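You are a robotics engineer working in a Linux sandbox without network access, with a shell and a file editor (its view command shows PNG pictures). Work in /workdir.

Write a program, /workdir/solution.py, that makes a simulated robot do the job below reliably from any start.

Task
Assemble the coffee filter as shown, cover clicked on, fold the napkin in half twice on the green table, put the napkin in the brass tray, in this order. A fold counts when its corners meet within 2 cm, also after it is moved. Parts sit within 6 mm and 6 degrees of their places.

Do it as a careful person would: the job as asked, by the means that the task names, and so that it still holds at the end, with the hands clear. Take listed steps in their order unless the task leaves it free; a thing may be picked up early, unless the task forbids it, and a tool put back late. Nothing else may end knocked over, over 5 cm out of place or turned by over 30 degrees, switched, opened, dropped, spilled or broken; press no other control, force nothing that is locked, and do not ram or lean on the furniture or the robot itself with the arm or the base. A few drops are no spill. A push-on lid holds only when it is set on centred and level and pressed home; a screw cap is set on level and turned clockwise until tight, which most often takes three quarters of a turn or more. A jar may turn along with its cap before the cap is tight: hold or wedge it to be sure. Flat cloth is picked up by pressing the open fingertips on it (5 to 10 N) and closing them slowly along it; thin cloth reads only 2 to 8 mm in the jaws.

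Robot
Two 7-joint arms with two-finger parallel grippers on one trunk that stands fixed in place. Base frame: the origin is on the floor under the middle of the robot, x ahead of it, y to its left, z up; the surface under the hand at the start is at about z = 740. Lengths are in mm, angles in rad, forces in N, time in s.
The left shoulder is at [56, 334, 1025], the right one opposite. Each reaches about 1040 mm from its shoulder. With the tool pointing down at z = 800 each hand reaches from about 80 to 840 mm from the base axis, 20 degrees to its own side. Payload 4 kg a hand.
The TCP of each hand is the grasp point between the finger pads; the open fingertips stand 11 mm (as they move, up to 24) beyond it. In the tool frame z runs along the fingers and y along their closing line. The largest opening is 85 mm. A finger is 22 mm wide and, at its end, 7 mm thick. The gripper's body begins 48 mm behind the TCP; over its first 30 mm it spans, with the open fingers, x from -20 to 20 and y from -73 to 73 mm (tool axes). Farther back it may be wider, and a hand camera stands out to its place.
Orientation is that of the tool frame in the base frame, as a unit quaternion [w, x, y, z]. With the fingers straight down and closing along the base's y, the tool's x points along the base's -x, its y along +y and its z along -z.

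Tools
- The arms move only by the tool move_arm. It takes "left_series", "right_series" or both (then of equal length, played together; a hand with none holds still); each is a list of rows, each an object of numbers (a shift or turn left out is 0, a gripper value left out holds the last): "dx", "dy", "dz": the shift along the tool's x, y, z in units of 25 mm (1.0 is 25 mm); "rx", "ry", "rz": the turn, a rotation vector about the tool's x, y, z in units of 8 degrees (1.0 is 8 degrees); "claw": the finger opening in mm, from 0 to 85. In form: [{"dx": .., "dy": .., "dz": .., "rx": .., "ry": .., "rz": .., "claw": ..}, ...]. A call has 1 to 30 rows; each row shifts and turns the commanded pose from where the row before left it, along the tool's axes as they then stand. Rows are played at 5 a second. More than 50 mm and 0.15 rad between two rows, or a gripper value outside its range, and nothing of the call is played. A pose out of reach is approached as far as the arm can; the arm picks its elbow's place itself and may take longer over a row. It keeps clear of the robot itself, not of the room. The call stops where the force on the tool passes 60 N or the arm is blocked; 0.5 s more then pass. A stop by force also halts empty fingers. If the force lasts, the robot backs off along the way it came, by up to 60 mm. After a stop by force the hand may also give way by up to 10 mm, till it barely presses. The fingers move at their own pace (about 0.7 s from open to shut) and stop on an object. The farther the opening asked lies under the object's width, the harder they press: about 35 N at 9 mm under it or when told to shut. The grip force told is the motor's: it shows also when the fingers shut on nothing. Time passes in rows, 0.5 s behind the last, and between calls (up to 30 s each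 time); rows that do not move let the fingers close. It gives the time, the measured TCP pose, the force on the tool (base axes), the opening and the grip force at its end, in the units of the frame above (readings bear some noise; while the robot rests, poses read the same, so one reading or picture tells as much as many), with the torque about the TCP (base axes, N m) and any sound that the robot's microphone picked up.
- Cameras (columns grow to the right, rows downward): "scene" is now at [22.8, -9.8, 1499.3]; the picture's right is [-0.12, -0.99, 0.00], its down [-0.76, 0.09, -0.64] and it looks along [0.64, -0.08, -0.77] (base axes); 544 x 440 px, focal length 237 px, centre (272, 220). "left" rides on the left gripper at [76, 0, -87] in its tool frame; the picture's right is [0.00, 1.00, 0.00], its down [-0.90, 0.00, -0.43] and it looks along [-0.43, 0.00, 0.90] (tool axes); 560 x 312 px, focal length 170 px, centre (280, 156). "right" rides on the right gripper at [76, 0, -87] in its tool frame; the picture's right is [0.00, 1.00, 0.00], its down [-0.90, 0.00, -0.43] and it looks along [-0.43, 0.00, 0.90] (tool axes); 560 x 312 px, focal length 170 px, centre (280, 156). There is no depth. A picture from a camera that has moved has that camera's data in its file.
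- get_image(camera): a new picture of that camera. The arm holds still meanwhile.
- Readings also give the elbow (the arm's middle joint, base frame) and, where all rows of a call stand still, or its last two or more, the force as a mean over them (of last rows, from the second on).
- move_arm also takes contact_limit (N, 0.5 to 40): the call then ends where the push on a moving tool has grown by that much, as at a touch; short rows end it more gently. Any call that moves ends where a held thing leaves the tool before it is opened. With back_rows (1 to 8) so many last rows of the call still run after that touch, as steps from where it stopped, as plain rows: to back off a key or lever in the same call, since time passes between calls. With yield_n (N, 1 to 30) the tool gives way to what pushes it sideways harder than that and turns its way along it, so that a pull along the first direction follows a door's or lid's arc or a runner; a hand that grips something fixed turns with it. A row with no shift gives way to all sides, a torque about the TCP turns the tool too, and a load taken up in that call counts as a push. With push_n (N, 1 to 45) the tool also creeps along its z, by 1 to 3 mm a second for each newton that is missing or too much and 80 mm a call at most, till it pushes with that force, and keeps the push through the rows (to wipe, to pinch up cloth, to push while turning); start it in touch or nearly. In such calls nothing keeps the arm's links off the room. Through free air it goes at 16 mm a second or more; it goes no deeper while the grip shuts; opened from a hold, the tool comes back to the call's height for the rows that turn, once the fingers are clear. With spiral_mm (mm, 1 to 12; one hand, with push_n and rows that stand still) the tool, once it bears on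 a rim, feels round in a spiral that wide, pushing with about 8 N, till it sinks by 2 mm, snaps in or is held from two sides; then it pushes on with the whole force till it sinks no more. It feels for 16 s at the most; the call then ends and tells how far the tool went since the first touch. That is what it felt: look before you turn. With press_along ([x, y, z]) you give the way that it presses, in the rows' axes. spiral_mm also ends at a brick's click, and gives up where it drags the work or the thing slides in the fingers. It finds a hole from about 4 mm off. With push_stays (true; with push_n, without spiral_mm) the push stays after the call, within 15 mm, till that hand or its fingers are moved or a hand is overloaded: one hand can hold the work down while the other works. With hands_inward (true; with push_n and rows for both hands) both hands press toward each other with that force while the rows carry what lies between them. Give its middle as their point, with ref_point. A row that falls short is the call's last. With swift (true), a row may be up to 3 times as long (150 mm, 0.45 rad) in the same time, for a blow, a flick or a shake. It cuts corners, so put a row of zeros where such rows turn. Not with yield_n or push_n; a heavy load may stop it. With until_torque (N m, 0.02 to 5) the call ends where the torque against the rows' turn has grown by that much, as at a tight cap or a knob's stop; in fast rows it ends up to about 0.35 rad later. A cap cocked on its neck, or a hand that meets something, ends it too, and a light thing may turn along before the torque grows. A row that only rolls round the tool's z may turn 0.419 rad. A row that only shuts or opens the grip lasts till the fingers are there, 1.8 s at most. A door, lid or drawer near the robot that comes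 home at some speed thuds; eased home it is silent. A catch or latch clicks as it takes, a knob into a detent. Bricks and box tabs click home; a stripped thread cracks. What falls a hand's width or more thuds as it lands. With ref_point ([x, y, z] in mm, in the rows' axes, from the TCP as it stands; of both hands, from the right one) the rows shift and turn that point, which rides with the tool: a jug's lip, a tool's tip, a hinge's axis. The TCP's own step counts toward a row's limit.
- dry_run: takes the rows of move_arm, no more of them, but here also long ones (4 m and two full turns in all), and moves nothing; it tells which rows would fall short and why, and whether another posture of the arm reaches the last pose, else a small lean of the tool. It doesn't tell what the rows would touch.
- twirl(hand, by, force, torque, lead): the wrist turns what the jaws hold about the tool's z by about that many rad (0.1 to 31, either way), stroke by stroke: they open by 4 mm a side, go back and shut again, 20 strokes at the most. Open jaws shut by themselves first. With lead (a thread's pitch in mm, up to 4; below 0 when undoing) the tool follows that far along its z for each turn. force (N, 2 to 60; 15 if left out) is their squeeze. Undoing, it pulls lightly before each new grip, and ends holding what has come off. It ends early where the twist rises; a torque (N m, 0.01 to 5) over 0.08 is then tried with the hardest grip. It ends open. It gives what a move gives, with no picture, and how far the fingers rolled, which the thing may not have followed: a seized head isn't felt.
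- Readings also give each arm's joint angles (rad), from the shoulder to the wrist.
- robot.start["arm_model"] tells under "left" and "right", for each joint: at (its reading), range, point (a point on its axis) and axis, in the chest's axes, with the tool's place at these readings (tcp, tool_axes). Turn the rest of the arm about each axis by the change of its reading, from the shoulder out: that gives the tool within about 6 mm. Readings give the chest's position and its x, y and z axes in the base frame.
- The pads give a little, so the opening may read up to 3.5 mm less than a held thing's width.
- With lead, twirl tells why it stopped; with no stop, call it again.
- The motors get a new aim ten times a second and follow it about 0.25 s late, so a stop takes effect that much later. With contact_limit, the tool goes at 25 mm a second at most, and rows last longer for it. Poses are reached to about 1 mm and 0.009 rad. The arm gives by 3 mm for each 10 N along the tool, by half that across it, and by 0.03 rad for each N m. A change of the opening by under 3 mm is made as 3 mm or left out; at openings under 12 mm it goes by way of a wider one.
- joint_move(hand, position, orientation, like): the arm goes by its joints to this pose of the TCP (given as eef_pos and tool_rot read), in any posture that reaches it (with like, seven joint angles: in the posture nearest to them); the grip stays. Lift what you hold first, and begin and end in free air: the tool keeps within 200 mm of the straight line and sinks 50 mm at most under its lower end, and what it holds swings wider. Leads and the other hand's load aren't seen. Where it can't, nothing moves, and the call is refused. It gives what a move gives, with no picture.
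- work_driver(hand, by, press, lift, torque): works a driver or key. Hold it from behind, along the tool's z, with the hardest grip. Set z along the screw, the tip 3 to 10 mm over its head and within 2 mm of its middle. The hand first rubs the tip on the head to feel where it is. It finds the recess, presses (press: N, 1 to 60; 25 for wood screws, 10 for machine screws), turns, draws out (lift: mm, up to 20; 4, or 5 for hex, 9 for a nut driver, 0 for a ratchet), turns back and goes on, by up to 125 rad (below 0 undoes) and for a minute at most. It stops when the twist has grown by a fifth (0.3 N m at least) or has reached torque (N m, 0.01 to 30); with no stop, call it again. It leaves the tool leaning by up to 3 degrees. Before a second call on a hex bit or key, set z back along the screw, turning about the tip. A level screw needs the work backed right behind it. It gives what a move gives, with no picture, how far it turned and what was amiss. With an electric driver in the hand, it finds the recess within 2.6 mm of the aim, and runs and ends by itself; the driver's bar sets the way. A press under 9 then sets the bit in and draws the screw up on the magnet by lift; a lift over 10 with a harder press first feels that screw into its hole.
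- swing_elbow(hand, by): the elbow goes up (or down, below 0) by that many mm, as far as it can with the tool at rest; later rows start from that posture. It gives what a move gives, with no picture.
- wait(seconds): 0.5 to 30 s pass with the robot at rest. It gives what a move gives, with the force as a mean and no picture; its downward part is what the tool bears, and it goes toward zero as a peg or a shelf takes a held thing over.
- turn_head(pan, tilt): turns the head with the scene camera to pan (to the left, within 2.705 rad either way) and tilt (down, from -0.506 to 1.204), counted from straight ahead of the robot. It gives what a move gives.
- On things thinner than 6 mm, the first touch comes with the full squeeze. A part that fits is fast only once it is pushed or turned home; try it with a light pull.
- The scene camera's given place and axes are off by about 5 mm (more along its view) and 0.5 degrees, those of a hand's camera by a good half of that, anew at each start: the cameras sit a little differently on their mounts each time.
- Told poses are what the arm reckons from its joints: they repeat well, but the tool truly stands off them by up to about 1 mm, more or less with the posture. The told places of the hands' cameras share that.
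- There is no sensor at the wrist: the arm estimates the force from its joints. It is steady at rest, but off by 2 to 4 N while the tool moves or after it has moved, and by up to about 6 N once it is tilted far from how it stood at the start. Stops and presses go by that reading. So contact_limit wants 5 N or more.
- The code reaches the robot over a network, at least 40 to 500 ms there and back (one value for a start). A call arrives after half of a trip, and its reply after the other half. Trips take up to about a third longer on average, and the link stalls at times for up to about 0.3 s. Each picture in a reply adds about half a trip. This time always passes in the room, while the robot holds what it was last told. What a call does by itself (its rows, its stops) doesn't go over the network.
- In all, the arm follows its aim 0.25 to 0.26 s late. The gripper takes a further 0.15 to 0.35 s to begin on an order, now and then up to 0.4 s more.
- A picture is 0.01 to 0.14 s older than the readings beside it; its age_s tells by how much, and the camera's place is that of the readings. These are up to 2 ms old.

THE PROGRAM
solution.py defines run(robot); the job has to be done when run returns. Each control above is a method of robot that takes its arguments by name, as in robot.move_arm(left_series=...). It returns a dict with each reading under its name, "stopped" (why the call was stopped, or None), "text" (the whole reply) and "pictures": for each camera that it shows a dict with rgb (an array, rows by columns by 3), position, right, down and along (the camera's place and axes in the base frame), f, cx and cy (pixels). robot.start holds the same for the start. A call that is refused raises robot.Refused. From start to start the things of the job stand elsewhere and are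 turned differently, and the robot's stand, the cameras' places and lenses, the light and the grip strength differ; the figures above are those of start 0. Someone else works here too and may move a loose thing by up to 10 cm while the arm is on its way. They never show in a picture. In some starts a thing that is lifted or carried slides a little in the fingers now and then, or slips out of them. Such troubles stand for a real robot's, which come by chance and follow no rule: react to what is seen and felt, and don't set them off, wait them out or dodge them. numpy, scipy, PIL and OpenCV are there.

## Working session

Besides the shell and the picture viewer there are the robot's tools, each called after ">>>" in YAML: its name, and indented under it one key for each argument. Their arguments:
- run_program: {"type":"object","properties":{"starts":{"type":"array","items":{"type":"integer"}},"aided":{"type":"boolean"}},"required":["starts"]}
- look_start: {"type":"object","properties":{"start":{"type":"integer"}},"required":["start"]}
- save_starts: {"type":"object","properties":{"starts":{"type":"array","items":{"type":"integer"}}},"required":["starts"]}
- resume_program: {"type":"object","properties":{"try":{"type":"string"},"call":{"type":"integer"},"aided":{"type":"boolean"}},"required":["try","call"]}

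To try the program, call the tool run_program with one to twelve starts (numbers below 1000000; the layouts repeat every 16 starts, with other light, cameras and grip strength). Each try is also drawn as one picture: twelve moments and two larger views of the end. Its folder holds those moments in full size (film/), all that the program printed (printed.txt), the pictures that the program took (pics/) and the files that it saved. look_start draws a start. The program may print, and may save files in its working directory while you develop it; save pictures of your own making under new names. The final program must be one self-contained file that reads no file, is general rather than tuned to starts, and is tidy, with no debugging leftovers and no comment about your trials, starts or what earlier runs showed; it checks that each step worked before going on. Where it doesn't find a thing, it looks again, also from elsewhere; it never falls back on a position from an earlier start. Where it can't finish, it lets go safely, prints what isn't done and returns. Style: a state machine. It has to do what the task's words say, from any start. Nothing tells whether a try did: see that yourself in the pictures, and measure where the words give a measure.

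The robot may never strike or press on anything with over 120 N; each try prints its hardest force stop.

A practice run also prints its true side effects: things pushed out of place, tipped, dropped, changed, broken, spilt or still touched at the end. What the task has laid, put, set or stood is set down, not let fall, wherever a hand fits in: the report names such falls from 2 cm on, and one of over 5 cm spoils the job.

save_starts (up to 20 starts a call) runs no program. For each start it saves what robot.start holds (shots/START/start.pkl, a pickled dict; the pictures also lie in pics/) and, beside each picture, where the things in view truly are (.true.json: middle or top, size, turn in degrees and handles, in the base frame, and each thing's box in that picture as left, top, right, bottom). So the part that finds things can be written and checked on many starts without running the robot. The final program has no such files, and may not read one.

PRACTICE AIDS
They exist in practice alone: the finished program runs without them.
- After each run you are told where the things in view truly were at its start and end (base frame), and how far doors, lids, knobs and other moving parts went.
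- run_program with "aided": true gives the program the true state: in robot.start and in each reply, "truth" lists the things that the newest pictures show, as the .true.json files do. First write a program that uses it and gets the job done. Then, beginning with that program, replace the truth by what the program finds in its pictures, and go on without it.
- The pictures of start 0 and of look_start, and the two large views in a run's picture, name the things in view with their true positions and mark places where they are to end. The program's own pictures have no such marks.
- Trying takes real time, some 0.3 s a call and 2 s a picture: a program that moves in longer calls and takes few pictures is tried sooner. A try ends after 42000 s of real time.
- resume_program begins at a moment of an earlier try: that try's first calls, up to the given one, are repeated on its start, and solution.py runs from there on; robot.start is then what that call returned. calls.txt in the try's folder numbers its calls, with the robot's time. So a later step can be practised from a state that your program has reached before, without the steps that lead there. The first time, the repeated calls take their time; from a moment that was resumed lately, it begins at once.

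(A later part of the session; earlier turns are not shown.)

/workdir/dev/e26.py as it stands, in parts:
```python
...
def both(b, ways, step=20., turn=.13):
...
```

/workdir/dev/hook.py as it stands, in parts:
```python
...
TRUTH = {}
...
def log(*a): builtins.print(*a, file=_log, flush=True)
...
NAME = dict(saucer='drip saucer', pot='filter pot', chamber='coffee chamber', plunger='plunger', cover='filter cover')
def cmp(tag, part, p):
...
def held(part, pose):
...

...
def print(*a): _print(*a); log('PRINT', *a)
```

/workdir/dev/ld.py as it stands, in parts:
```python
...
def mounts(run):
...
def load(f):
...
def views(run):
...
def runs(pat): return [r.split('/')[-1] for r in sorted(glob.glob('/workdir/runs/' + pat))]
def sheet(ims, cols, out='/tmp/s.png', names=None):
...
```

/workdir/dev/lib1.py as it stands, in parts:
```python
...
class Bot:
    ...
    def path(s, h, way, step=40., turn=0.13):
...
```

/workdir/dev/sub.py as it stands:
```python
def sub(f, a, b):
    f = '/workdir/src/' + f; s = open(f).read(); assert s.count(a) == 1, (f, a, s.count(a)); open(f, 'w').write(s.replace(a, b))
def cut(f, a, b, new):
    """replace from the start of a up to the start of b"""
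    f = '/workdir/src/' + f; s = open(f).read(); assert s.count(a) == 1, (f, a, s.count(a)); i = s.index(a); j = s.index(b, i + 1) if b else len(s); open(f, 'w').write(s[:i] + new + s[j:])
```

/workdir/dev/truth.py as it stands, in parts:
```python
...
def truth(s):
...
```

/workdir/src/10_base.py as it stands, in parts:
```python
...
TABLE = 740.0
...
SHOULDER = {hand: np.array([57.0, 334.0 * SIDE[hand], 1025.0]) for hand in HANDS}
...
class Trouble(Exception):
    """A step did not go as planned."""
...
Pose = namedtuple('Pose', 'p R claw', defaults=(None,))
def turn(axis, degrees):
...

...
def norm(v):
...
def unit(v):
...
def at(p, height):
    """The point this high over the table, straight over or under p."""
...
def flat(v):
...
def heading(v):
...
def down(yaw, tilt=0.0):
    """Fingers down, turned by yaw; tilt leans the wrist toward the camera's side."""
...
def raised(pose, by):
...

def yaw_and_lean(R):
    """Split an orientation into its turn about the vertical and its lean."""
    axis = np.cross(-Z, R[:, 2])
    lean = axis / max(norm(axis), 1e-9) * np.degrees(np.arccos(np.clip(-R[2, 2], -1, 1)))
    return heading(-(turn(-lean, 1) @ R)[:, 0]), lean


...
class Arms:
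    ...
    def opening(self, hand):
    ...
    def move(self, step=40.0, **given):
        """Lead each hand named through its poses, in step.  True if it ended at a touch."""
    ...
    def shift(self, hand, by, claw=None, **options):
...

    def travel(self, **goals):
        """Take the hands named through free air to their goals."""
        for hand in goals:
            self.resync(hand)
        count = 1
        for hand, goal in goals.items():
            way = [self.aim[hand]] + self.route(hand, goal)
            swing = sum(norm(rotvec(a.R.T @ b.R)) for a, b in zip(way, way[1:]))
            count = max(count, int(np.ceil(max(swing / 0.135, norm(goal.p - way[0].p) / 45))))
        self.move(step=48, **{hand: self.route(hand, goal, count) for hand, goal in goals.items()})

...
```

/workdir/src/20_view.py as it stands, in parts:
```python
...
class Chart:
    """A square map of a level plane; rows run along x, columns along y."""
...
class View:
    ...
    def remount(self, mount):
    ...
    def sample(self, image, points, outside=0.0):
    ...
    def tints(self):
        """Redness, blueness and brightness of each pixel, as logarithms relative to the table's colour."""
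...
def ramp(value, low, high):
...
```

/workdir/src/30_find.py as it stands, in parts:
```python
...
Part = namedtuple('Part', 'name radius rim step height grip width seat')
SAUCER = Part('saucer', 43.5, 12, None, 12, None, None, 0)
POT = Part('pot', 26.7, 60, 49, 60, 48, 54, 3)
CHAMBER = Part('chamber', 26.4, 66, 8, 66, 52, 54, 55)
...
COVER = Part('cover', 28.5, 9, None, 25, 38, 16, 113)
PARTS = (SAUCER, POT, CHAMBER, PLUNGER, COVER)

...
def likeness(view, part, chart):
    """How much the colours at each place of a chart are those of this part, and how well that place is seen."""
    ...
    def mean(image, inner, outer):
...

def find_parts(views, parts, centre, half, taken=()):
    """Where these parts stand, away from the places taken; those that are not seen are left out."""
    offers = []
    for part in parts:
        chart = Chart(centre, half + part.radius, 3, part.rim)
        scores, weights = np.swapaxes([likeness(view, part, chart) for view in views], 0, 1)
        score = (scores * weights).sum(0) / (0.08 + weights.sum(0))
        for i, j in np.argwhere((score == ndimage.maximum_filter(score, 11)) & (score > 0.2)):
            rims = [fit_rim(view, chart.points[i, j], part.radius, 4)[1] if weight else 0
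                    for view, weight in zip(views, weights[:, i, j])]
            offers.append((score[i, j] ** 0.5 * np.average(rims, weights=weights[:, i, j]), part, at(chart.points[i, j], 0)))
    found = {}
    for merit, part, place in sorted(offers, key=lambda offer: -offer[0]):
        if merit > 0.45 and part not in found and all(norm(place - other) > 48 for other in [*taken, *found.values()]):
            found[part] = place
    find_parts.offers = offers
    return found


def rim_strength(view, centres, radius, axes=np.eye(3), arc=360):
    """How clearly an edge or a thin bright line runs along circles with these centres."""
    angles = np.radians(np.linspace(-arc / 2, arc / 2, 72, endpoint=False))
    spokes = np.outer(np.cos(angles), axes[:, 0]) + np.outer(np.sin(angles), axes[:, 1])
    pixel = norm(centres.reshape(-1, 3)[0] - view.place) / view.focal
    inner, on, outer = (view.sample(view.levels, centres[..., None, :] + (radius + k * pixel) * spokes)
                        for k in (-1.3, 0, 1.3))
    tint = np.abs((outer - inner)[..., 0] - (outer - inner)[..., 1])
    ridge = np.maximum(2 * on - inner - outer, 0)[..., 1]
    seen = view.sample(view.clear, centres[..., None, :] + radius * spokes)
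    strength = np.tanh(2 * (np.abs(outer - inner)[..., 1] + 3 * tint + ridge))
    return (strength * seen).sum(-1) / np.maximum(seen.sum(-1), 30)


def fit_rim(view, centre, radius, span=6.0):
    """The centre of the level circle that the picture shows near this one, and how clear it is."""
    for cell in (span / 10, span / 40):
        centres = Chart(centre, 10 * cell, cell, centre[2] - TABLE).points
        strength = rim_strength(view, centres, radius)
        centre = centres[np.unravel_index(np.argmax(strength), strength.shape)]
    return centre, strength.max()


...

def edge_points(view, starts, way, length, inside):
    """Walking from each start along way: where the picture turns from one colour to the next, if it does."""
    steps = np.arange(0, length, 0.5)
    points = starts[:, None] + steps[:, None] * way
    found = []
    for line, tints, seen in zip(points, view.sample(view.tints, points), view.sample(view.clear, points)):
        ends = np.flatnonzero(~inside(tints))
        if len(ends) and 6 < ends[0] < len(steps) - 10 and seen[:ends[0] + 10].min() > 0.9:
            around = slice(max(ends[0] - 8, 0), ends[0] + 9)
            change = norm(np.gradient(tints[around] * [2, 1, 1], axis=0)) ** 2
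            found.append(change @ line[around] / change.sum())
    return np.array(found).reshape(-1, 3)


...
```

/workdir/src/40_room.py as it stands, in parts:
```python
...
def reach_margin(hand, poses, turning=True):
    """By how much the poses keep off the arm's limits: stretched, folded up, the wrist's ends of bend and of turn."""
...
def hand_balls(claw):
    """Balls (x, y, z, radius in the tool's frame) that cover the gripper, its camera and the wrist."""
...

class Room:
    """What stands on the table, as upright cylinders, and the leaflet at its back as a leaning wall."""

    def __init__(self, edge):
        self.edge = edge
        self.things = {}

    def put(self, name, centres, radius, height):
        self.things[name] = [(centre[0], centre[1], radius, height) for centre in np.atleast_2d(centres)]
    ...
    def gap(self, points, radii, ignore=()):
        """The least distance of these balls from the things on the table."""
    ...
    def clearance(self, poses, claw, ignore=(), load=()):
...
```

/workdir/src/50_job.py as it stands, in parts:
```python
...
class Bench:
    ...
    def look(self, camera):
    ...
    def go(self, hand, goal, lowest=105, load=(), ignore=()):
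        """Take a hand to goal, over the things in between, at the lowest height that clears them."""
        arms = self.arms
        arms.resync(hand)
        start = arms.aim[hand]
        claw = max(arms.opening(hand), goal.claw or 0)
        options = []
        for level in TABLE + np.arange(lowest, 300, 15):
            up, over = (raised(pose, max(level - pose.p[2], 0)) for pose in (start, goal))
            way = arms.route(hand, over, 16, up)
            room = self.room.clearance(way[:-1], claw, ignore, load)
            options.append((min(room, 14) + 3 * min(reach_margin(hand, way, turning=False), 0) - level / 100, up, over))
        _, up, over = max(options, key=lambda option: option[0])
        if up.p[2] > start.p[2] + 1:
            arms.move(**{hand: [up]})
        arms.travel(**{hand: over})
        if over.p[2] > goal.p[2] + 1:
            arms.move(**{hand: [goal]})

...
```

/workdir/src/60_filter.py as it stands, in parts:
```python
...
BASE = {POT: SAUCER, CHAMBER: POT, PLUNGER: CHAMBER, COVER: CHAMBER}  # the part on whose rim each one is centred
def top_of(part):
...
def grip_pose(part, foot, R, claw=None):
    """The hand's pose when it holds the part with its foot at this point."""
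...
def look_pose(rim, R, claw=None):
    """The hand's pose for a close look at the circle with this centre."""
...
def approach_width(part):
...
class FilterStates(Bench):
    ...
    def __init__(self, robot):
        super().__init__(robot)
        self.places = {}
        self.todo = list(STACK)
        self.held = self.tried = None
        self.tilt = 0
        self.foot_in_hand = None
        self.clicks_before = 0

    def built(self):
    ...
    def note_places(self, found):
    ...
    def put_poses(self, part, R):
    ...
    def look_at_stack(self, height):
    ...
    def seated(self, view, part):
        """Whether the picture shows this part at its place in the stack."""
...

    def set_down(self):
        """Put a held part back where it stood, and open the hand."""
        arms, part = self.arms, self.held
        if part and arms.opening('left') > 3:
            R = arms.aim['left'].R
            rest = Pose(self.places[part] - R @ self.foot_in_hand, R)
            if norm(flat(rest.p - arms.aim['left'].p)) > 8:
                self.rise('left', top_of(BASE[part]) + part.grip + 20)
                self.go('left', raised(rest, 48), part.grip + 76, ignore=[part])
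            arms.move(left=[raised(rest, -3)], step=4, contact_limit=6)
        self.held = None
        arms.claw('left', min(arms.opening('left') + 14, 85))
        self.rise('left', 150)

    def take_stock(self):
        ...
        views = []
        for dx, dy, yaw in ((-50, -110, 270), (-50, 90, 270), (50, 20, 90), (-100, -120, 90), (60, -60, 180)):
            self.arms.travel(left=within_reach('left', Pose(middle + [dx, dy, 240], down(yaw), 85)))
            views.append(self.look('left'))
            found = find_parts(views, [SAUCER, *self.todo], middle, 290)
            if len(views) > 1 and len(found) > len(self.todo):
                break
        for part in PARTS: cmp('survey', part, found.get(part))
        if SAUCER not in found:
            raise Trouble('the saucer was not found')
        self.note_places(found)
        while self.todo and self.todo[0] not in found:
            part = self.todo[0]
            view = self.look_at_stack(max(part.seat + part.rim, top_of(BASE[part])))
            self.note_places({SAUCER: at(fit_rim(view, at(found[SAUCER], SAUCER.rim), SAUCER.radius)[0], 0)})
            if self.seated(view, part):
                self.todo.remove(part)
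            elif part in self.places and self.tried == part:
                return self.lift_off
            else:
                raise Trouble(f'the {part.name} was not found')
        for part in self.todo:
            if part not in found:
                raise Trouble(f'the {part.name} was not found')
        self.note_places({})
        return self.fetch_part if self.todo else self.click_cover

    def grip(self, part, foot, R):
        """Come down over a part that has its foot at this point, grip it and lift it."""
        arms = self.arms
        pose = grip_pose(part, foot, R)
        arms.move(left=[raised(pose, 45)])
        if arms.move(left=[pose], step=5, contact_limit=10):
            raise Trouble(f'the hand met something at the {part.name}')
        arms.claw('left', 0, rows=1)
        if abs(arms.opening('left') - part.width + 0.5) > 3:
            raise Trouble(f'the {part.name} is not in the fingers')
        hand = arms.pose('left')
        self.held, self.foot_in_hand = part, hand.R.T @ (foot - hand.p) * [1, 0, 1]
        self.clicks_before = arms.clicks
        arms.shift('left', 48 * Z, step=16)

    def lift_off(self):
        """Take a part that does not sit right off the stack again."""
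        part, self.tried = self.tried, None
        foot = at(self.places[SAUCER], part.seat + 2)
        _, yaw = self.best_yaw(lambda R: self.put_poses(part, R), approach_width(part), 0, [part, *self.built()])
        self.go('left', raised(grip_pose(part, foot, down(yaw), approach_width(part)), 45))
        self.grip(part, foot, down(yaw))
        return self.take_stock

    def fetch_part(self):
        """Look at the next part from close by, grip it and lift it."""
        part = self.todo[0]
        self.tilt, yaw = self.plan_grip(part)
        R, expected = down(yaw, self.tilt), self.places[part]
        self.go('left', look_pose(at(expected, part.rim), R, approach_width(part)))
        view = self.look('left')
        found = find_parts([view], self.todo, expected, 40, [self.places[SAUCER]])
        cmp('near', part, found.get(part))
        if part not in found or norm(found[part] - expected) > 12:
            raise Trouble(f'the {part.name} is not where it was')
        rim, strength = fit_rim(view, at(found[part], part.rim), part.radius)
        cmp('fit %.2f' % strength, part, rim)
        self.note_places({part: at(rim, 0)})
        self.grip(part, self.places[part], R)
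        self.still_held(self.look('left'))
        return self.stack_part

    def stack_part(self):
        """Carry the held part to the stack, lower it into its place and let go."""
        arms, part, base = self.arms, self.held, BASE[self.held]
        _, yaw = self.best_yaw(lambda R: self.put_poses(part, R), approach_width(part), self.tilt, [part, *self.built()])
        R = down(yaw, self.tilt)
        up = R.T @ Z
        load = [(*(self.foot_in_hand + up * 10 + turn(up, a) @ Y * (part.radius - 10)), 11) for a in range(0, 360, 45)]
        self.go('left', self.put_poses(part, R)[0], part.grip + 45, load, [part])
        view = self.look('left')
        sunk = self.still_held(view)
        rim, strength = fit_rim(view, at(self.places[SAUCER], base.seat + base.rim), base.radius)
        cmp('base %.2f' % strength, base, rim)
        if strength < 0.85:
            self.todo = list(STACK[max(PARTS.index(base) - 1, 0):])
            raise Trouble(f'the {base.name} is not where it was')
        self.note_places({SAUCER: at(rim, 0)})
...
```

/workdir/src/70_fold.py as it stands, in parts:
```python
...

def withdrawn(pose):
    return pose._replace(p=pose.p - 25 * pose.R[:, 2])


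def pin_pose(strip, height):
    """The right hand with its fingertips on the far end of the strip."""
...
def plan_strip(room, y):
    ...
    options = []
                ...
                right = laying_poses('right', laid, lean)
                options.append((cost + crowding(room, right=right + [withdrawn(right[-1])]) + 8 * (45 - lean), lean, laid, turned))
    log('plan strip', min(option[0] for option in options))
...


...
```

```bash
cd /workdir && cat > /tmp/ll.py <<'E'
import sys; sys.path.insert(0, '/workdir/dev')
from ld import *
ims = []; names = []
for r in ('067_start16', '067_start17', '067_start19', '067_start28'):
    vs = [v for v in views(r) if v.camera == 'scene' and re.match('double_strip|carry_pack|draw_pack', v.who[0])]
    edge = vs[0].truth['green table']['top'][0] - 352.5
    for v in vs[:4]:
        O = np.array(v.truth['napkin']['own_corners'])
        c = at([edge + 80, v.last['right_eef_pos'][1] + 20], 0); ch = Chart(c, 190, 1.3, 2)
        im = np.ascontiguousarray(v.sample(v.rgb, ch.points)[::-1, ::-1]); ims.append(im); names.append(v.name[-14:] + ' ' + v.who[0][:12])
sheet(ims, 4, names=names)
E
python /tmp/ll.py
```

```text
(no output)
```

View /tmp/s.png

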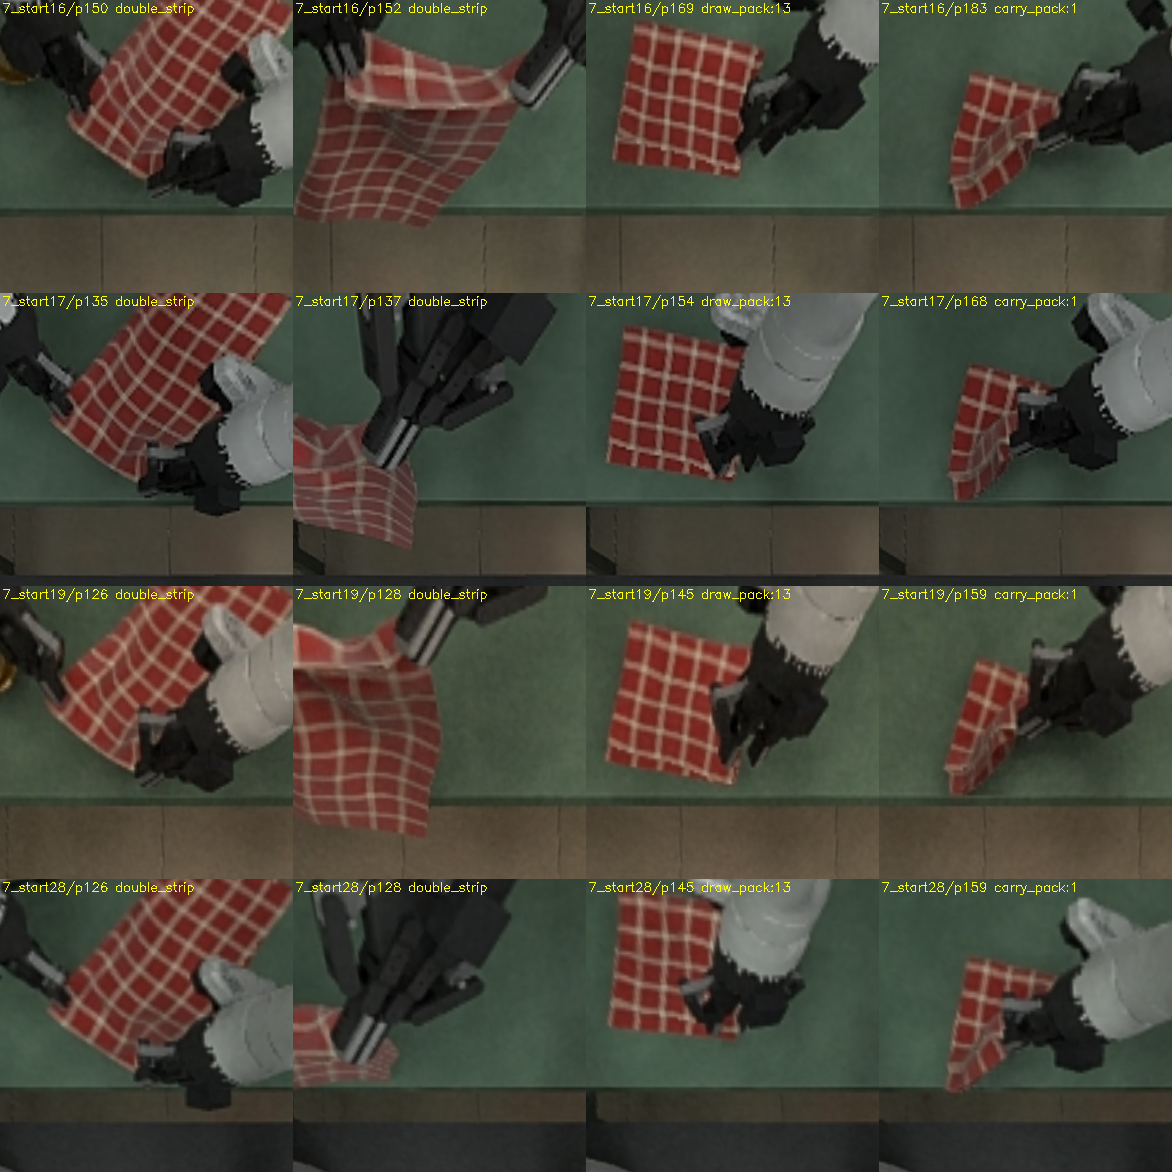

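```bash
cd /workdir && cat > /tmp/pp.py <<'E'
import sys; sys.path.insert(0, '/workdir/dev')
from ld import *
for r in runs('067_*'):
    L = open(f'/workdir/runs/{r}/log.txt').read().split('\n')
    k = [i for i, l in enumerate(L) if re.match(r'CMP base [\d.]+ saucer', l)]
    if not k: continue
    k = k[-1]; fit = [l for l in L[:k] if re.match(r'CMP fit [\d.]+ pot', l)][-1]
    n = int([l for l in L[:k] if 'PIC' in l][-1][1:].split()[0]); v = load(f'/workdir/runs/{r}/p{n:03d}.pkl')
    fin = pickle.load(open(sorted(glob.glob(f'/workdir/runs/{r}/p[0-9]*.pkl'))[-1], 'rb'))['truth']
    d = np.array(fin['filter pot']['centre']) - fin['drip saucer']['centre']; f = unit(flat(v.hand.R[:, 0]))
    e = np.array([float(x) for x in re.findall(r'\[(.*?)\]', L[k])[0].split()])
    print(r[9:], 'pick', re.findall(r'\[.*?\]', fit)[0], L[k - 1], L[k - 2][8:], 'saucer err (front,side)', np.array([e @ f[:2], e @ np.cross(Z, f)[:2]]), 'final', np.array([d @ f, d @ np.cross(Z, f)]), 'tilt %.0f' % np.degrees(np.arcsin(v.hand.R[2, 0])), mounts(r)['left'][2])
E
python /tmp/pp.py
```

```text
16 pick [-0.   0.4] HELD pot [-0.2  1.7 21.3] 0 [-1.5 -6.  -1.2  0.9] saucer err (front,side) [0.4 3. ] final [2.3 1.6] tilt 18 4.3
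17 pick [1.  0.1] HELD pot [ 0.4 -0.9 17.8] 0 [0.4  0.   0.   0.88] saucer err (front,side) [ 1.3 -2.5] final [ 1. -4.] tilt -0 4.0
18 pick [ 0.5 -1.4] HELD pot [ 2.3  0.9 19.7] 0 [-1.1  -4.1   0.    0.91] saucer err (front,side) [-1.4  0.2] final [1.4 0.1] tilt -6 -1.8
19 pick [ 0.6 -1. ] HELD pot [-0.3 -1.  17.9] 0 [-0.8   2.2   0.    0.82] saucer err (front,side) [ 0.8 -0.8] final [ 1. -2.] tilt 0 1.7
20 pick [-1.8  0.8] HELD pot [ 0.9  0.9 18.2] 0 [0.  0.3 2.4 0.9] saucer err (front,side) [-0.5 -0.2] final [-1.7 -1. ] tilt -0 -1.7
23 pick [-0.2  0.1] HELD pot [ 0.5  0.3 18.4] 0 [ 0.   -1.1   0.    0.83] saucer err (front,side) [-0.9 -0.8] final [-2. -1.] tilt 0 5.8
24 pick [-0.3  0.2] HELD pot [-0.8 -0.7 18.3] 0 [0.4  1.5  0.   0.83] saucer err (front,side) [ 0.8 -1. ] final [ 0. -2.] tilt -0 1.9
25 pick [-0.1 -0.1] HELD pot [ 0.3 -0.4 18.9] 0 [ 0.8  -0.3   0.    0.87] saucer err (front,side) [ 0.6 -1.2] final [ 1. -3.] tilt 0 0.5
26 pick [-0.3  0.3] HELD pot [ 0.7 -0.4 25. ] 0 [ 0.7  -7.6   1.2   0.92] saucer err (front,side) [ 0.9 -0.6] final [ 0.7 -1.9] tilt -0 -5.5
28 pick [-0.1 -0.4] HELD pot [ 0.5 -0.4 19.6] 0 [ 0.7  -0.8   0.    0.89] saucer err (front,side) [ 0.5 -0.2] final [ 1. -2.] tilt 0 0.5
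30 pick [-0.2  0.8] HELD pot [ 0.2 -0.2 18.2] 0 [0.7  1.8  0.   0.83] saucer err (front,side) [3.  1.2] final [4. 0.] tilt -0 -3.0
```

```bash
cd /workdir && grep -h "CMP fit" runs/06[67]_*/log.txt | awk '{print $4, $3}' | sort | awk '{a[$1]=a[$1]" "$2} END {for (k in a) print k, substr(a[k],1,60)}'; python - <<'E'
import sys; sys.path.insert(0, 'dev')
from sub import *
cut('30_find.py', 'def rim_strength(', 'def fit_rim(', '''def edge_strength(view, points, across):
    """How clearly an edge or a thin bright line runs along each row of points; across leads off it."""
    pixel = norm(points.reshape(-1, 3).mean(0) - view.place) / view.focal
    inner, on, outer = (view.sample(view.levels, points + k * pixel * across) for k in (-1.3, 0, 1.3))
    tint = np.abs((outer - inner)[..., 0] - (outer - inner)[..., 1])
    ridge = np.maximum(2 * on - inner - outer, 0)[..., 1]
    seen = view.sample(view.clear, points)
    strength = np.tanh(2 * (np.abs(outer - inner)[..., 1] + 3 * tint + ridge))
    return (strength * seen).sum(-1) / np.maximum(seen.sum(-1), 0.42 * len(across))


def spokes(first, second, arc=360, count=72):
    """Directions on an arc (degrees) around the first axis, toward the second and away from it."""
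    angles = np.radians(np.linspace(-arc / 2, arc / 2, count, endpoint=False) + arc / count / 2)
    return np.outer(np.cos(angles), first) + np.outer(np.sin(angles), second)


def rim_strength(view, centres, radius, axes=np.eye(3), arc=360):
    """How clearly the picture shows circles with these centres."""
    outward = spokes(axes[:, 0], axes[:, 1], arc)
    return edge_strength(view, centres[..., None, :] + radius * outward, outward)


''')
sub('30_find.py', 'def edge_points(', '''def facing(view, middle, axis):
    """The direction across a lying part's axis that faces the camera, and the one at right angles to both."""
    front = view.place - middle
    front = unit(front - (front @ axis) * axis)
    return front, np.cross(axis, front)


def lying_strength(view, part, middles, axis):
    """How clearly the picture shows the outline of a tube that lies along axis with its middle at these points."""
    middle = middles.reshape(-1, 3).mean(0)
    front, side = facing(view, middle, axis)
    rise = part.radius / ((view.place - middle) @ front)
    flanks = [rise * front + sign * np.sqrt(1 - rise ** 2) * side for sign in (1, -1)]
    outline = [(part.radius * flank + s * part.height * axis, flank) for flank in flanks for s in np.linspace(-0.45, 0.45, 12)]
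    outline += [(part.radius * spoke + end * part.height / 2 * axis, end * axis)
                for end in (1, -1) for spoke in spokes(front, side, 130, 12)]
    points, outward = map(np.array, zip(*outline))
    points = middles[..., None, :] + points
    green = ramp(np.abs(view.tints[..., 0]), 0.14, 0.06)
    contrast = view.sample(green, points + 4 * outward) - view.sample(green, points - 4 * outward)
    return edge_strength(view, points, outward) + (contrast * view.sample(view.clear, points)).mean(-1) / 2


def fit_lying(views, part, near):
    """The middle of a tube that lies on its side near this place, the heading of its axis and how clear it is."""
    middle, angle = at(near, part.radius), 0
    for half, cell, turns in ((45, 3, np.arange(0, 180, 10)), (4, 0.8, np.arange(-9, 10, 1.5))):
        middles = Chart(middle, half, cell, part.radius).points
        strength = np.array([np.mean([lying_strength(view, part, middles, turn(Z, angle + by) @ X) for view in views], 0)
                             for by in turns])
        k, *index = np.unravel_index(np.argmax(strength), strength.shape)
        middle, angle = middles[tuple(index)], angle + turns[k]
    return middle, angle, strength.max()


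def edge_points(''')
E
cat > /tmp/ly2.py <<'E'
import sys; sys.path.insert(0, '/workdir/dev')
from ld import *
for r, sets in (('066_start16', [(150, 152), (155,), (150, 152, 155)]), ('066_start18', [(29, 31), (33,), (31, 33)])):
    m = mounts(r)
    for ns in sets:
        vs = [load(f'/workdir/runs/{r}/p{n:03d}.pkl') for n in ns]
        for v in vs: v.remount(m['left'])
        t = vs[0].truth['filter pot']; t0 = time.time()
        mid, a, s = fit_lying(vs, POT, np.array(t['centre']) + [15, -10, 0]); print(r, ns, mid - t['centre'], a, t['yaw'], '%.2f' % s, '%.1fs' % (time.time() - t0))
        t = vs[0].truth['coffee chamber']; mid, a, s = fit_lying(vs, CHAMBER, np.array(t['centre'])); print('   upright chamber', '%.2f' % s)
E
python /tmp/ly2.py
```

```text
pot  0.83 0.84 0.85 0.87 0.88 0.88 0.88 0.88 0.88 0.90 0.91 0.91
plunger  0.79 0.81 0.83 0.83 0.84 0.84 0.85 0.85 0.85 0.86 0.86 0.87
chamber  0.96 0.98 0.99 0.99 0.99 1.00 1.00 1.00 1.00 1.00 1.00 1.00
cover  0.92 0.93 0.94 0.94 0.95 0.95 0.96 0.96 0.96 0.96 0.97 0.97
066_start16 (150, 152) [ 0.  -0.2 -0.3] 46.0 135.0 0.84 0.9s
   upright chamber 0.78
066_start16 (155,) [ 1.4 -0.2 -0.3] 44.5 135.0 1.15 0.5s
   upright chamber 0.44
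066_start16 (150, 152, 155) [ 0.8 -0.2 -0.3] 44.5 135.0 0.93 1.2s
   upright chamber 0.52
066_start18 (29, 31) [-0.6 -1.8 -0.3] 115.5 25.0 0.88 1.0s
   upright chamber 0.55
066_start18 (33,) [-0.8 -1.  -0.3] 113.0 25.0 1.18 0.4s
   upright chamber 0.88
066_start18 (31, 33) [-0.8 -0.2 -0.3] 114.5 25.0 1.20 0.9s
   upright chamber 0.67
```

```bash
cd /workdir && python - <<'E'
import sys; sys.path.insert(0, 'dev')
from sub import *
cut('30_find.py', 'def find_parts(', 'def edge_strength(', '''def likely_places(views, part, centre, half):
    """The places that have the colours of this part: how likely each is, its rim's middle and how well each view shows it."""
    chart = Chart(centre, half + part.radius, 3, part.rim)
    scores, weights = np.swapaxes([likeness(view, part, chart) for view in views], 0, 1)
    score = (scores * weights).sum(0) / (0.08 + weights.sum(0))
    return [(score[i, j], chart.points[i, j], weights[:, i, j])
            for i, j in np.argwhere((score == ndimage.maximum_filter(score, 11)) & (score > 0.2))]


def apart(place, others):
    return all(norm(flat(place - other)) > 48 for other in others)


def find_parts(views, parts, centre, half, taken=()):
    """Where these parts stand, away from the places taken; those that are not seen are left out."""
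    offers = []
    for part in parts:
        for score, rim, weights in likely_places(views, part, centre, half):
            rims = [fit_rim(view, rim, part.radius, 4)[1] if weight else 0 for view, weight in zip(views, weights)]
            offers.append((score ** 0.5 * np.average(rims, weights=weights), part, at(rim, 0)))
    found = {}
    for merit, part, place in sorted(offers, key=lambda offer: -offer[0]):
        if merit > 0.45 and part not in found and apart(place, [*taken, *found.values()]):
            found[part] = place
    return found


def find_fallen(views, part, centre, half, taken):
    """Where this tube may lie on its side, away from the places taken."""
    fits = [fit_lying(views, part, place) for _, place, _ in likely_places(views, FALLEN, centre, half) if apart(place, taken)]
    middle, _, strength = max(fits, key=lambda fit: fit[2], default=(None, 0, 0))
    log('fallen', middle, strength)
    return at(middle, 0) if strength > 0.5 and apart(middle, taken) else None


''')
sub('30_find.py', "PARTS = (SAUCER", "FALLEN = Part('tube on its side', 29, 27, None, 54, None, 54, None)\nPARTS = (SAUCER")
sub('30_find.py', 'def edge_points(', '''def open_end_evidence(view, part, middle, axis):
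    """How much more the end toward axis looks like the lying tube's open end than the other does."""
    evidence = np.zeros(2)
    for end in (1, -1):
        front, side = facing(view, middle, axis)
        steps = middle + np.outer(part.step - part.height / 2 + np.linspace(-1.5, 1.5, 5), end * axis)
        line = edge_strength(view, steps[:, None] + part.radius * spokes(front, side, 110, 24), np.tile(axis, (24, 1))).max()
        mouth = middle + end * part.height / 2 * axis
        slant = ramp(unit(view.place - mouth) @ axis * end, 0.1, 0.4)
        light = view.sample(view.tints[..., 2], mouth + 0.55 * part.radius * spokes(front, side)[None]).mean()
        evidence += end * np.array([line, -slant * light])
    return evidence


def edge_points(''')

# slower carry
sub('10_base.py', 'def travel(self, **goals):', 'def travel(self, pace=1.0, **goals):')
sub('10_base.py', 'norm(goal.p - way[0].p) / 45))))', 'norm(goal.p - way[0].p) / 45) / pace)))')
sub('50_job.py', '''            arms.move(**{hand: [up]})
        arms.travel(**{hand: over})
        if over.p[2] > goal.p[2] + 1:
            arms.move(**{hand: [goal]})''', '''            arms.move(**{hand: [up]}, step=40 * pace)
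        arms.travel(**{hand: over}, pace=pace)
        if over.p[2] > goal.p[2] + 1:
            arms.move(**{hand: [goal]}, step=40 * pace)''')
sub('50_job.py', '''at the lowest height that clears them."""
        arms = self.arms
''', '''at the lowest height that clears them.

        load: balls that cover what it holds; with a load it goes slowly.
        """
        arms, pace = self.arms, 0.35 if load else 1
''')
sub('40_room.py', 'class Room:', '''def height_over_table(pose, claw):
    balls = hand_balls(claw)
    return (pose.p[2] + balls[:, :3] @ pose.R[2] - balls[:, 3]).min() - TABLE


class Room:''')

f = '60_filter.py'
sub(f, "        self.foot_in_hand = None\n", "        self.foot_in_hand = None\n        self.rest = None  # the hand's pose that puts the held part back on the table\n")
sub(f, '''            R = arms.aim['left'].R
            rest = Pose(self.places[part] - R @ self.foot_in_hand, R)
            if norm(flat(rest.p - arms.aim['left'].p)) > 8:
                self.rise('left', top_of(BASE[part]) + part.grip + 20)
                self.go('left', raised(rest, 48), part.grip + 76, ignore=[part])
            arms.move(left=[raised(rest, -3)], step=4, contact_limit=6)
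''', '''            if norm(flat(self.rest.p - arms.aim['left'].p)) > 8:
                self.rise('left', top_of(BASE[part]) + part.grip + 20)
                self.go('left', raised(self.rest, 48), part.grip + 76, self.load(), [part])
            arms.move(left=[raised(self.rest, -3)], step=4, contact_limit=6)
''')
sub(f, '''    def set_down(self):''', '''    def load(self):
        """Balls (x, y, z, radius in the tool's frame) that cover the foot of the held part."""
        up = self.up_in_hand
        return [(*(self.foot_in_hand + up * 10 + turn(up, a) @ Y * (self.held.radius - 10)), 11) for a in range(0, 360, 45)]

    def set_down(self):''')
sub(f, "        self.foot_in_hand = None\n", "        self.foot_in_hand = self.up_in_hand = None\n")
cut(f, "        if SAUCER not in found:", "        for part in self.todo:\n            if part not in found", '''        if SAUCER not in found and len(self.built()) == 1:  # under the stack it is hard to see
            raise Trouble('the saucer was not found')
        self.note_places(found)
        while self.todo and self.todo[0] not in found:
            part = self.todo[0]
            view = self.look_at_stack(max(part.seat + part.rim, top_of(BASE[part])))
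            self.note_places({SAUCER: at(fit_rim(view, at(self.places[SAUCER], SAUCER.rim), SAUCER.radius)[0], 0)})
            if self.seated(view, part):
                self.todo.remove(part)
            elif part.step and (place := find_fallen(views, part, middle, 290, [self.places[SAUCER], *found.values()])) is not None:
                found[part] = self.places[part] = place
            elif part in self.places and self.tried == part:
                return self.lift_off
            else:
                raise Trouble(f'the {part.name} was not found')
''')
cut(f, "    def grip(self, part, foot, R):", "    def lift_off", '''    def grip(self, part, pose, foot, up=Z):
        """Bring the open hand to pose, grip the part whose foot and up are these, and lift it."""
        arms = self.arms
        if arms.move(left=[pose], step=5, contact_limit=10):
            raise Trouble(f'the hand met something at the {part.name}')
        arms.claw('left', 0, rows=1)
        if abs(arms.opening('left') - part.width + 0.5) > 3:
            raise Trouble(f'the {part.name} is not in the fingers')
        hand = arms.pose('left')
        self.held, self.rest = part, pose
        self.foot_in_hand, self.up_in_hand = hand.R.T @ (foot - hand.p) * [1, 0, 1], pose.R.T @ up
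        self.clicks_before = arms.clicks
        arms.shift('left', 48 * Z, step=16)

''')
sub(f, '''        self.grip(part, foot, down(yaw))
        return self.take_stock
''', '''        try:
            self.grip(part, grip_pose(part, foot, down(yaw)), foot)
        finally:
            self.rest = grip_pose(part, self.places[part], down(yaw))
        return self.take_stock

    def look_at_fallen(self, part, middle, toward):
        """A picture of a lying tube from beyond the end that lies this way, as far as there is room."""
        options = []
        for yaw, beyond in product((90, -90), (120, 90, 60, 30, 0)):
            pose = look_pose(at(middle + beyond * toward, 45), down(heading(toward) + yaw), 85)
            merit = min(self.room.clearance([pose], 85), 15) + min(reach_margin('left', [pose]), 15) + beyond / 20
            options.append((merit, pose))
        self.go('left', max(options, key=lambda option: option[0])[1])
        return self.look('left')

    def plan_standing(self, part, middle, axis):
        """The hand's poses to take a lying tube and to stand it at a free place, a quarter turn about its closing line."""
        claw, room = approach_width(part), self.room

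        def merit(pose, aside):
            poses = [pose, backed(pose, 55)]
            return (min(room.clearance(poses, claw, [part]), 15) + min(reach_margin('left', poses) - aside, 15)
                    + 3 * min(height_over_table(pose, claw), 8))

        leftmost = max(place[1] for place in self.places.values())
        spots = [at(middle + [dx, dy, 0], 0) for dx, dy in product(np.arange(-150, 151, 50), repeat=2)]
        spots = [spot for spot in spots if 70 < spot[0] - room.edge < 400 and self.napkin[1] + 240 < spot[1] < leftmost + 30
                 and 270 < norm(flat(spot - SHOULDER['left'])) < 660 and room.gap(spot[None], 0, [part]) > 70]
        options = []
        for lean, side in product(range(20, 71, 10), (1, -1)):
            R = down(heading(side * axis) + 180, side * lean)
            pick = backed(Pose(middle + 4 * axis, R), 5)
            foot, picking = R.T @ (middle - part.height / 2 * axis - pick.p), merit(pick, 0)
            for spot, swing in product(spots, range(-90, 91, 30)):
                R = down(heading(spot - SHOULDER['left']) + 180 + swing, side * (lean - 90))
                put = Pose(spot - R @ foot, R)
                options.append((picking + merit(put, 15) - abs(swing) / 30 - norm(spot - middle) / 50, pick, put))
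        if not options:
            raise Trouble(f'there is no room to stand the {part.name} up')
        log('plan standing', max(option[0] for option in options))
        return max(options, key=lambda option: option[0])[1:]

    def stand_up(self):
        """Take a tube that has fallen on its side, and stand it on its foot."""
        arms, part = self.arms, self.todo[0]
        views = [self.look('left')]
        middle, angle, strength = fit_lying(views, part, self.places[part])
        log('lying', middle, angle, strength)
        if strength > 0.7:
            views += [self.look_at_fallen(part, middle, turn(Z, angle + by) @ X) for by in (0, 180)]
            middle, angle, strength = fit_lying(views, part, middle)
            log('lying', middle, angle, strength, TRUTH.get(NAME[part.name]))
        if strength < 0.8:
            raise Trouble(f'the {part.name} is not where it was')
        axis = turn(Z, angle) @ X
        log('evidence', [np.round(open_end_evidence(view, part, middle, axis), 2).tolist() for view in views])
        axis *= np.sign(sum(open_end_evidence(view, part, middle, axis).sum() for view in views))
        self.note_places({part: at(middle, 0)})
        pick, put = self.plan_standing(part, middle, axis)
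        self.go('left', backed(pick, 55)._replace(claw=approach_width(part)))
        self.grip(part, pick, middle - part.height / 2 * axis, axis)
        self.go('left', raised(put, 25), 120, self.load(), [part])
        if not arms.shift('left', -33 * Z, step=3, contact_limit=6):
            raise Trouble('the table was not felt')
        self.held = None
        arms.claw('left', approach_width(part))
        arms.move(left=[raised(backed(put, 55), 10), raised(backed(put, 55), 110)], step=20)
        self.note_places({part: at(put.p + put.R @ self.foot_in_hand, 0)})
        self.look_from_above(self.places[part])
        return self.fetch_part
''')
sub(f, '''        cmp('near', part, found.get(part))
        if part not in found or norm(found[part] - expected) > 12:
            raise Trouble(f'the {part.name} is not where it was')
        rim, strength = fit_rim(view, at(found[part], part.rim), part.radius)
        cmp('fit %.2f' % strength, part, rim)
        self.note_places({part: at(rim, 0)})
        self.grip(part, self.places[part], R)
''', '''        cmp('near', part, found.get(part))
        rim, strength = fit_rim(view, at(found.get(part, expected), part.rim), part.radius)
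        cmp('fit %.2f' % strength, part, rim)
        if part.step and (part not in found or strength < 0.72):
            return self.stand_up
        if part not in found or norm(found[part] - expected) > 12:
            raise Trouble(f'the {part.name} is not where it was')
        self.note_places({part: at(rim, 0)})
        pose = grip_pose(part, self.places[part], R)
        self.arms.move(left=[raised(pose, 45)])
        self.grip(part, pose, self.places[part])
''')
sub(f, '''        up = R.T @ Z
        load = [(*(self.foot_in_hand + up * 10 + turn(up, a) @ Y * (part.radius - 10)), 11) for a in range(0, 360, 45)]
        self.go('left', self.put_poses(part, R)[0], part.grip + 45, load, [part])''', '''        self.go('left', self.put_poses(part, R)[0], part.grip + 45, self.load(), [part])''')
sub(f, '''        self.look_from_above(self.places[part])
''', '')
sub('10_base.py', "def yaw_and_lean(R):", '''def backed(pose, by):
    return pose._replace(p=pose.p - by * pose.R[:, 2])


def yaw_and_lean(R):''')
sub('70_fold.py', '''def withdrawn(pose):
    return pose._replace(p=pose.p - 25 * pose.R[:, 2])


''', '')
sub('70_fold.py', 'withdrawn(right[-1])', 'backed(right[-1], 25)')
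E
python - <<'E'
import pickle
t = pickle.load(open('/workdir/runs/067_start16/p005.pkl','rb'))['truth']; print(t['green table'], t['leaflet'])
E
```

```text
Traceback (most recent call last):
  File "<stdin>", line 2, in <module>
FileNotFoundError: [Errno 2] No such file or directory: '/workdir/runs/067_start16/p005.pkl'
```

```bash
cd /workdir && for r in runs/067_*; do echo $r $(grep "^edge" $r/log.txt | awk '{printf "err %.1f", $2-$3}') $(grep "NAP turn_strip" $r/log.txt | sed 's/NAP turn_strip:[0-9]* in seen frame//; s/|[^|]*|[^|]*|/|/; s/spread.*//') $(grep "NAP grip_faces" $r/log.txt | head -1 | sed 's/.*\] //; s/|[^|]*|[^|]*|/|/; s/spread.*//'); done; python - <<'E'
import pickle
t = pickle.load(open('/workdir/runs/067_start29/p005.pkl','rb'))['truth']; print(t['green table'], t['leaflet'])
E
```

```text
runs/067_start16 err 2.6 -1 -7 -3 | 3 1 -4 seen -29 -39 ang -37 vs guess -3 2 -18 -47 29 | -17 -39 21
runs/067_start17 err 1.5 -2 -2 -3 | 3 5 -3 seen -29 73 ang -35 vs guess 2 -6 -15 71 27 | -14 76 20
runs/067_start18 err 3.5 -3 -8 -3 | 2 0 -4 seen -28 122 ang -35 vs guess -2 3
runs/067_start19 err -2.0 -3 1 -6 | 4 4 -6 seen -29 112 ang -35 vs guess 2 -6 -16 111 24 | -13 115 20
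runs/067_start20 err -0.6 -1 -4 -4 | 4 0 -4 seen -25 89 ang -41 vs guess 3 1 -7 83 29 | -8 86 25
runs/067_start23 err 1.0 -1 -9 -5 | 2 0 -5 seen -27 152 ang -41 vs guess -3 5 -12 143 33 | -11 151 24
runs/067_start24 err -0.9 -4 0 -5 | 3 4 -5 seen -28 151 ang -36 vs guess 3 -4 -20 150 23 | -15 153 18
runs/067_start25 err 2.3 -3 -5 -1 | 3 2 -1 seen -26 134 ang -36 vs guess 2 0 -11 128 30 | -10 134 23
runs/067_start26 err 1.2 -3 -1 -5 | 4 2 -5 seen -28 168 ang -40 vs guess 2 -3 -12 163 26 | -12 166 23
runs/067_start28 err 0.9 -3 -5 -4 | 1 2 -5 seen -28 122 ang -35 vs guess 1 -2 -20 118 27 | -16 124 20
runs/067_start29 err -359.5
runs/067_start30 err -0.2 -6 1 -5 | 1 5 -5 seen -28 175 ang -35 vs guess 5 -8 -18 175 24 | -14 179 19Traceback (most recent call last):
  File "<stdin>", line 2, in <module>
KeyError: 'leaflet'
```

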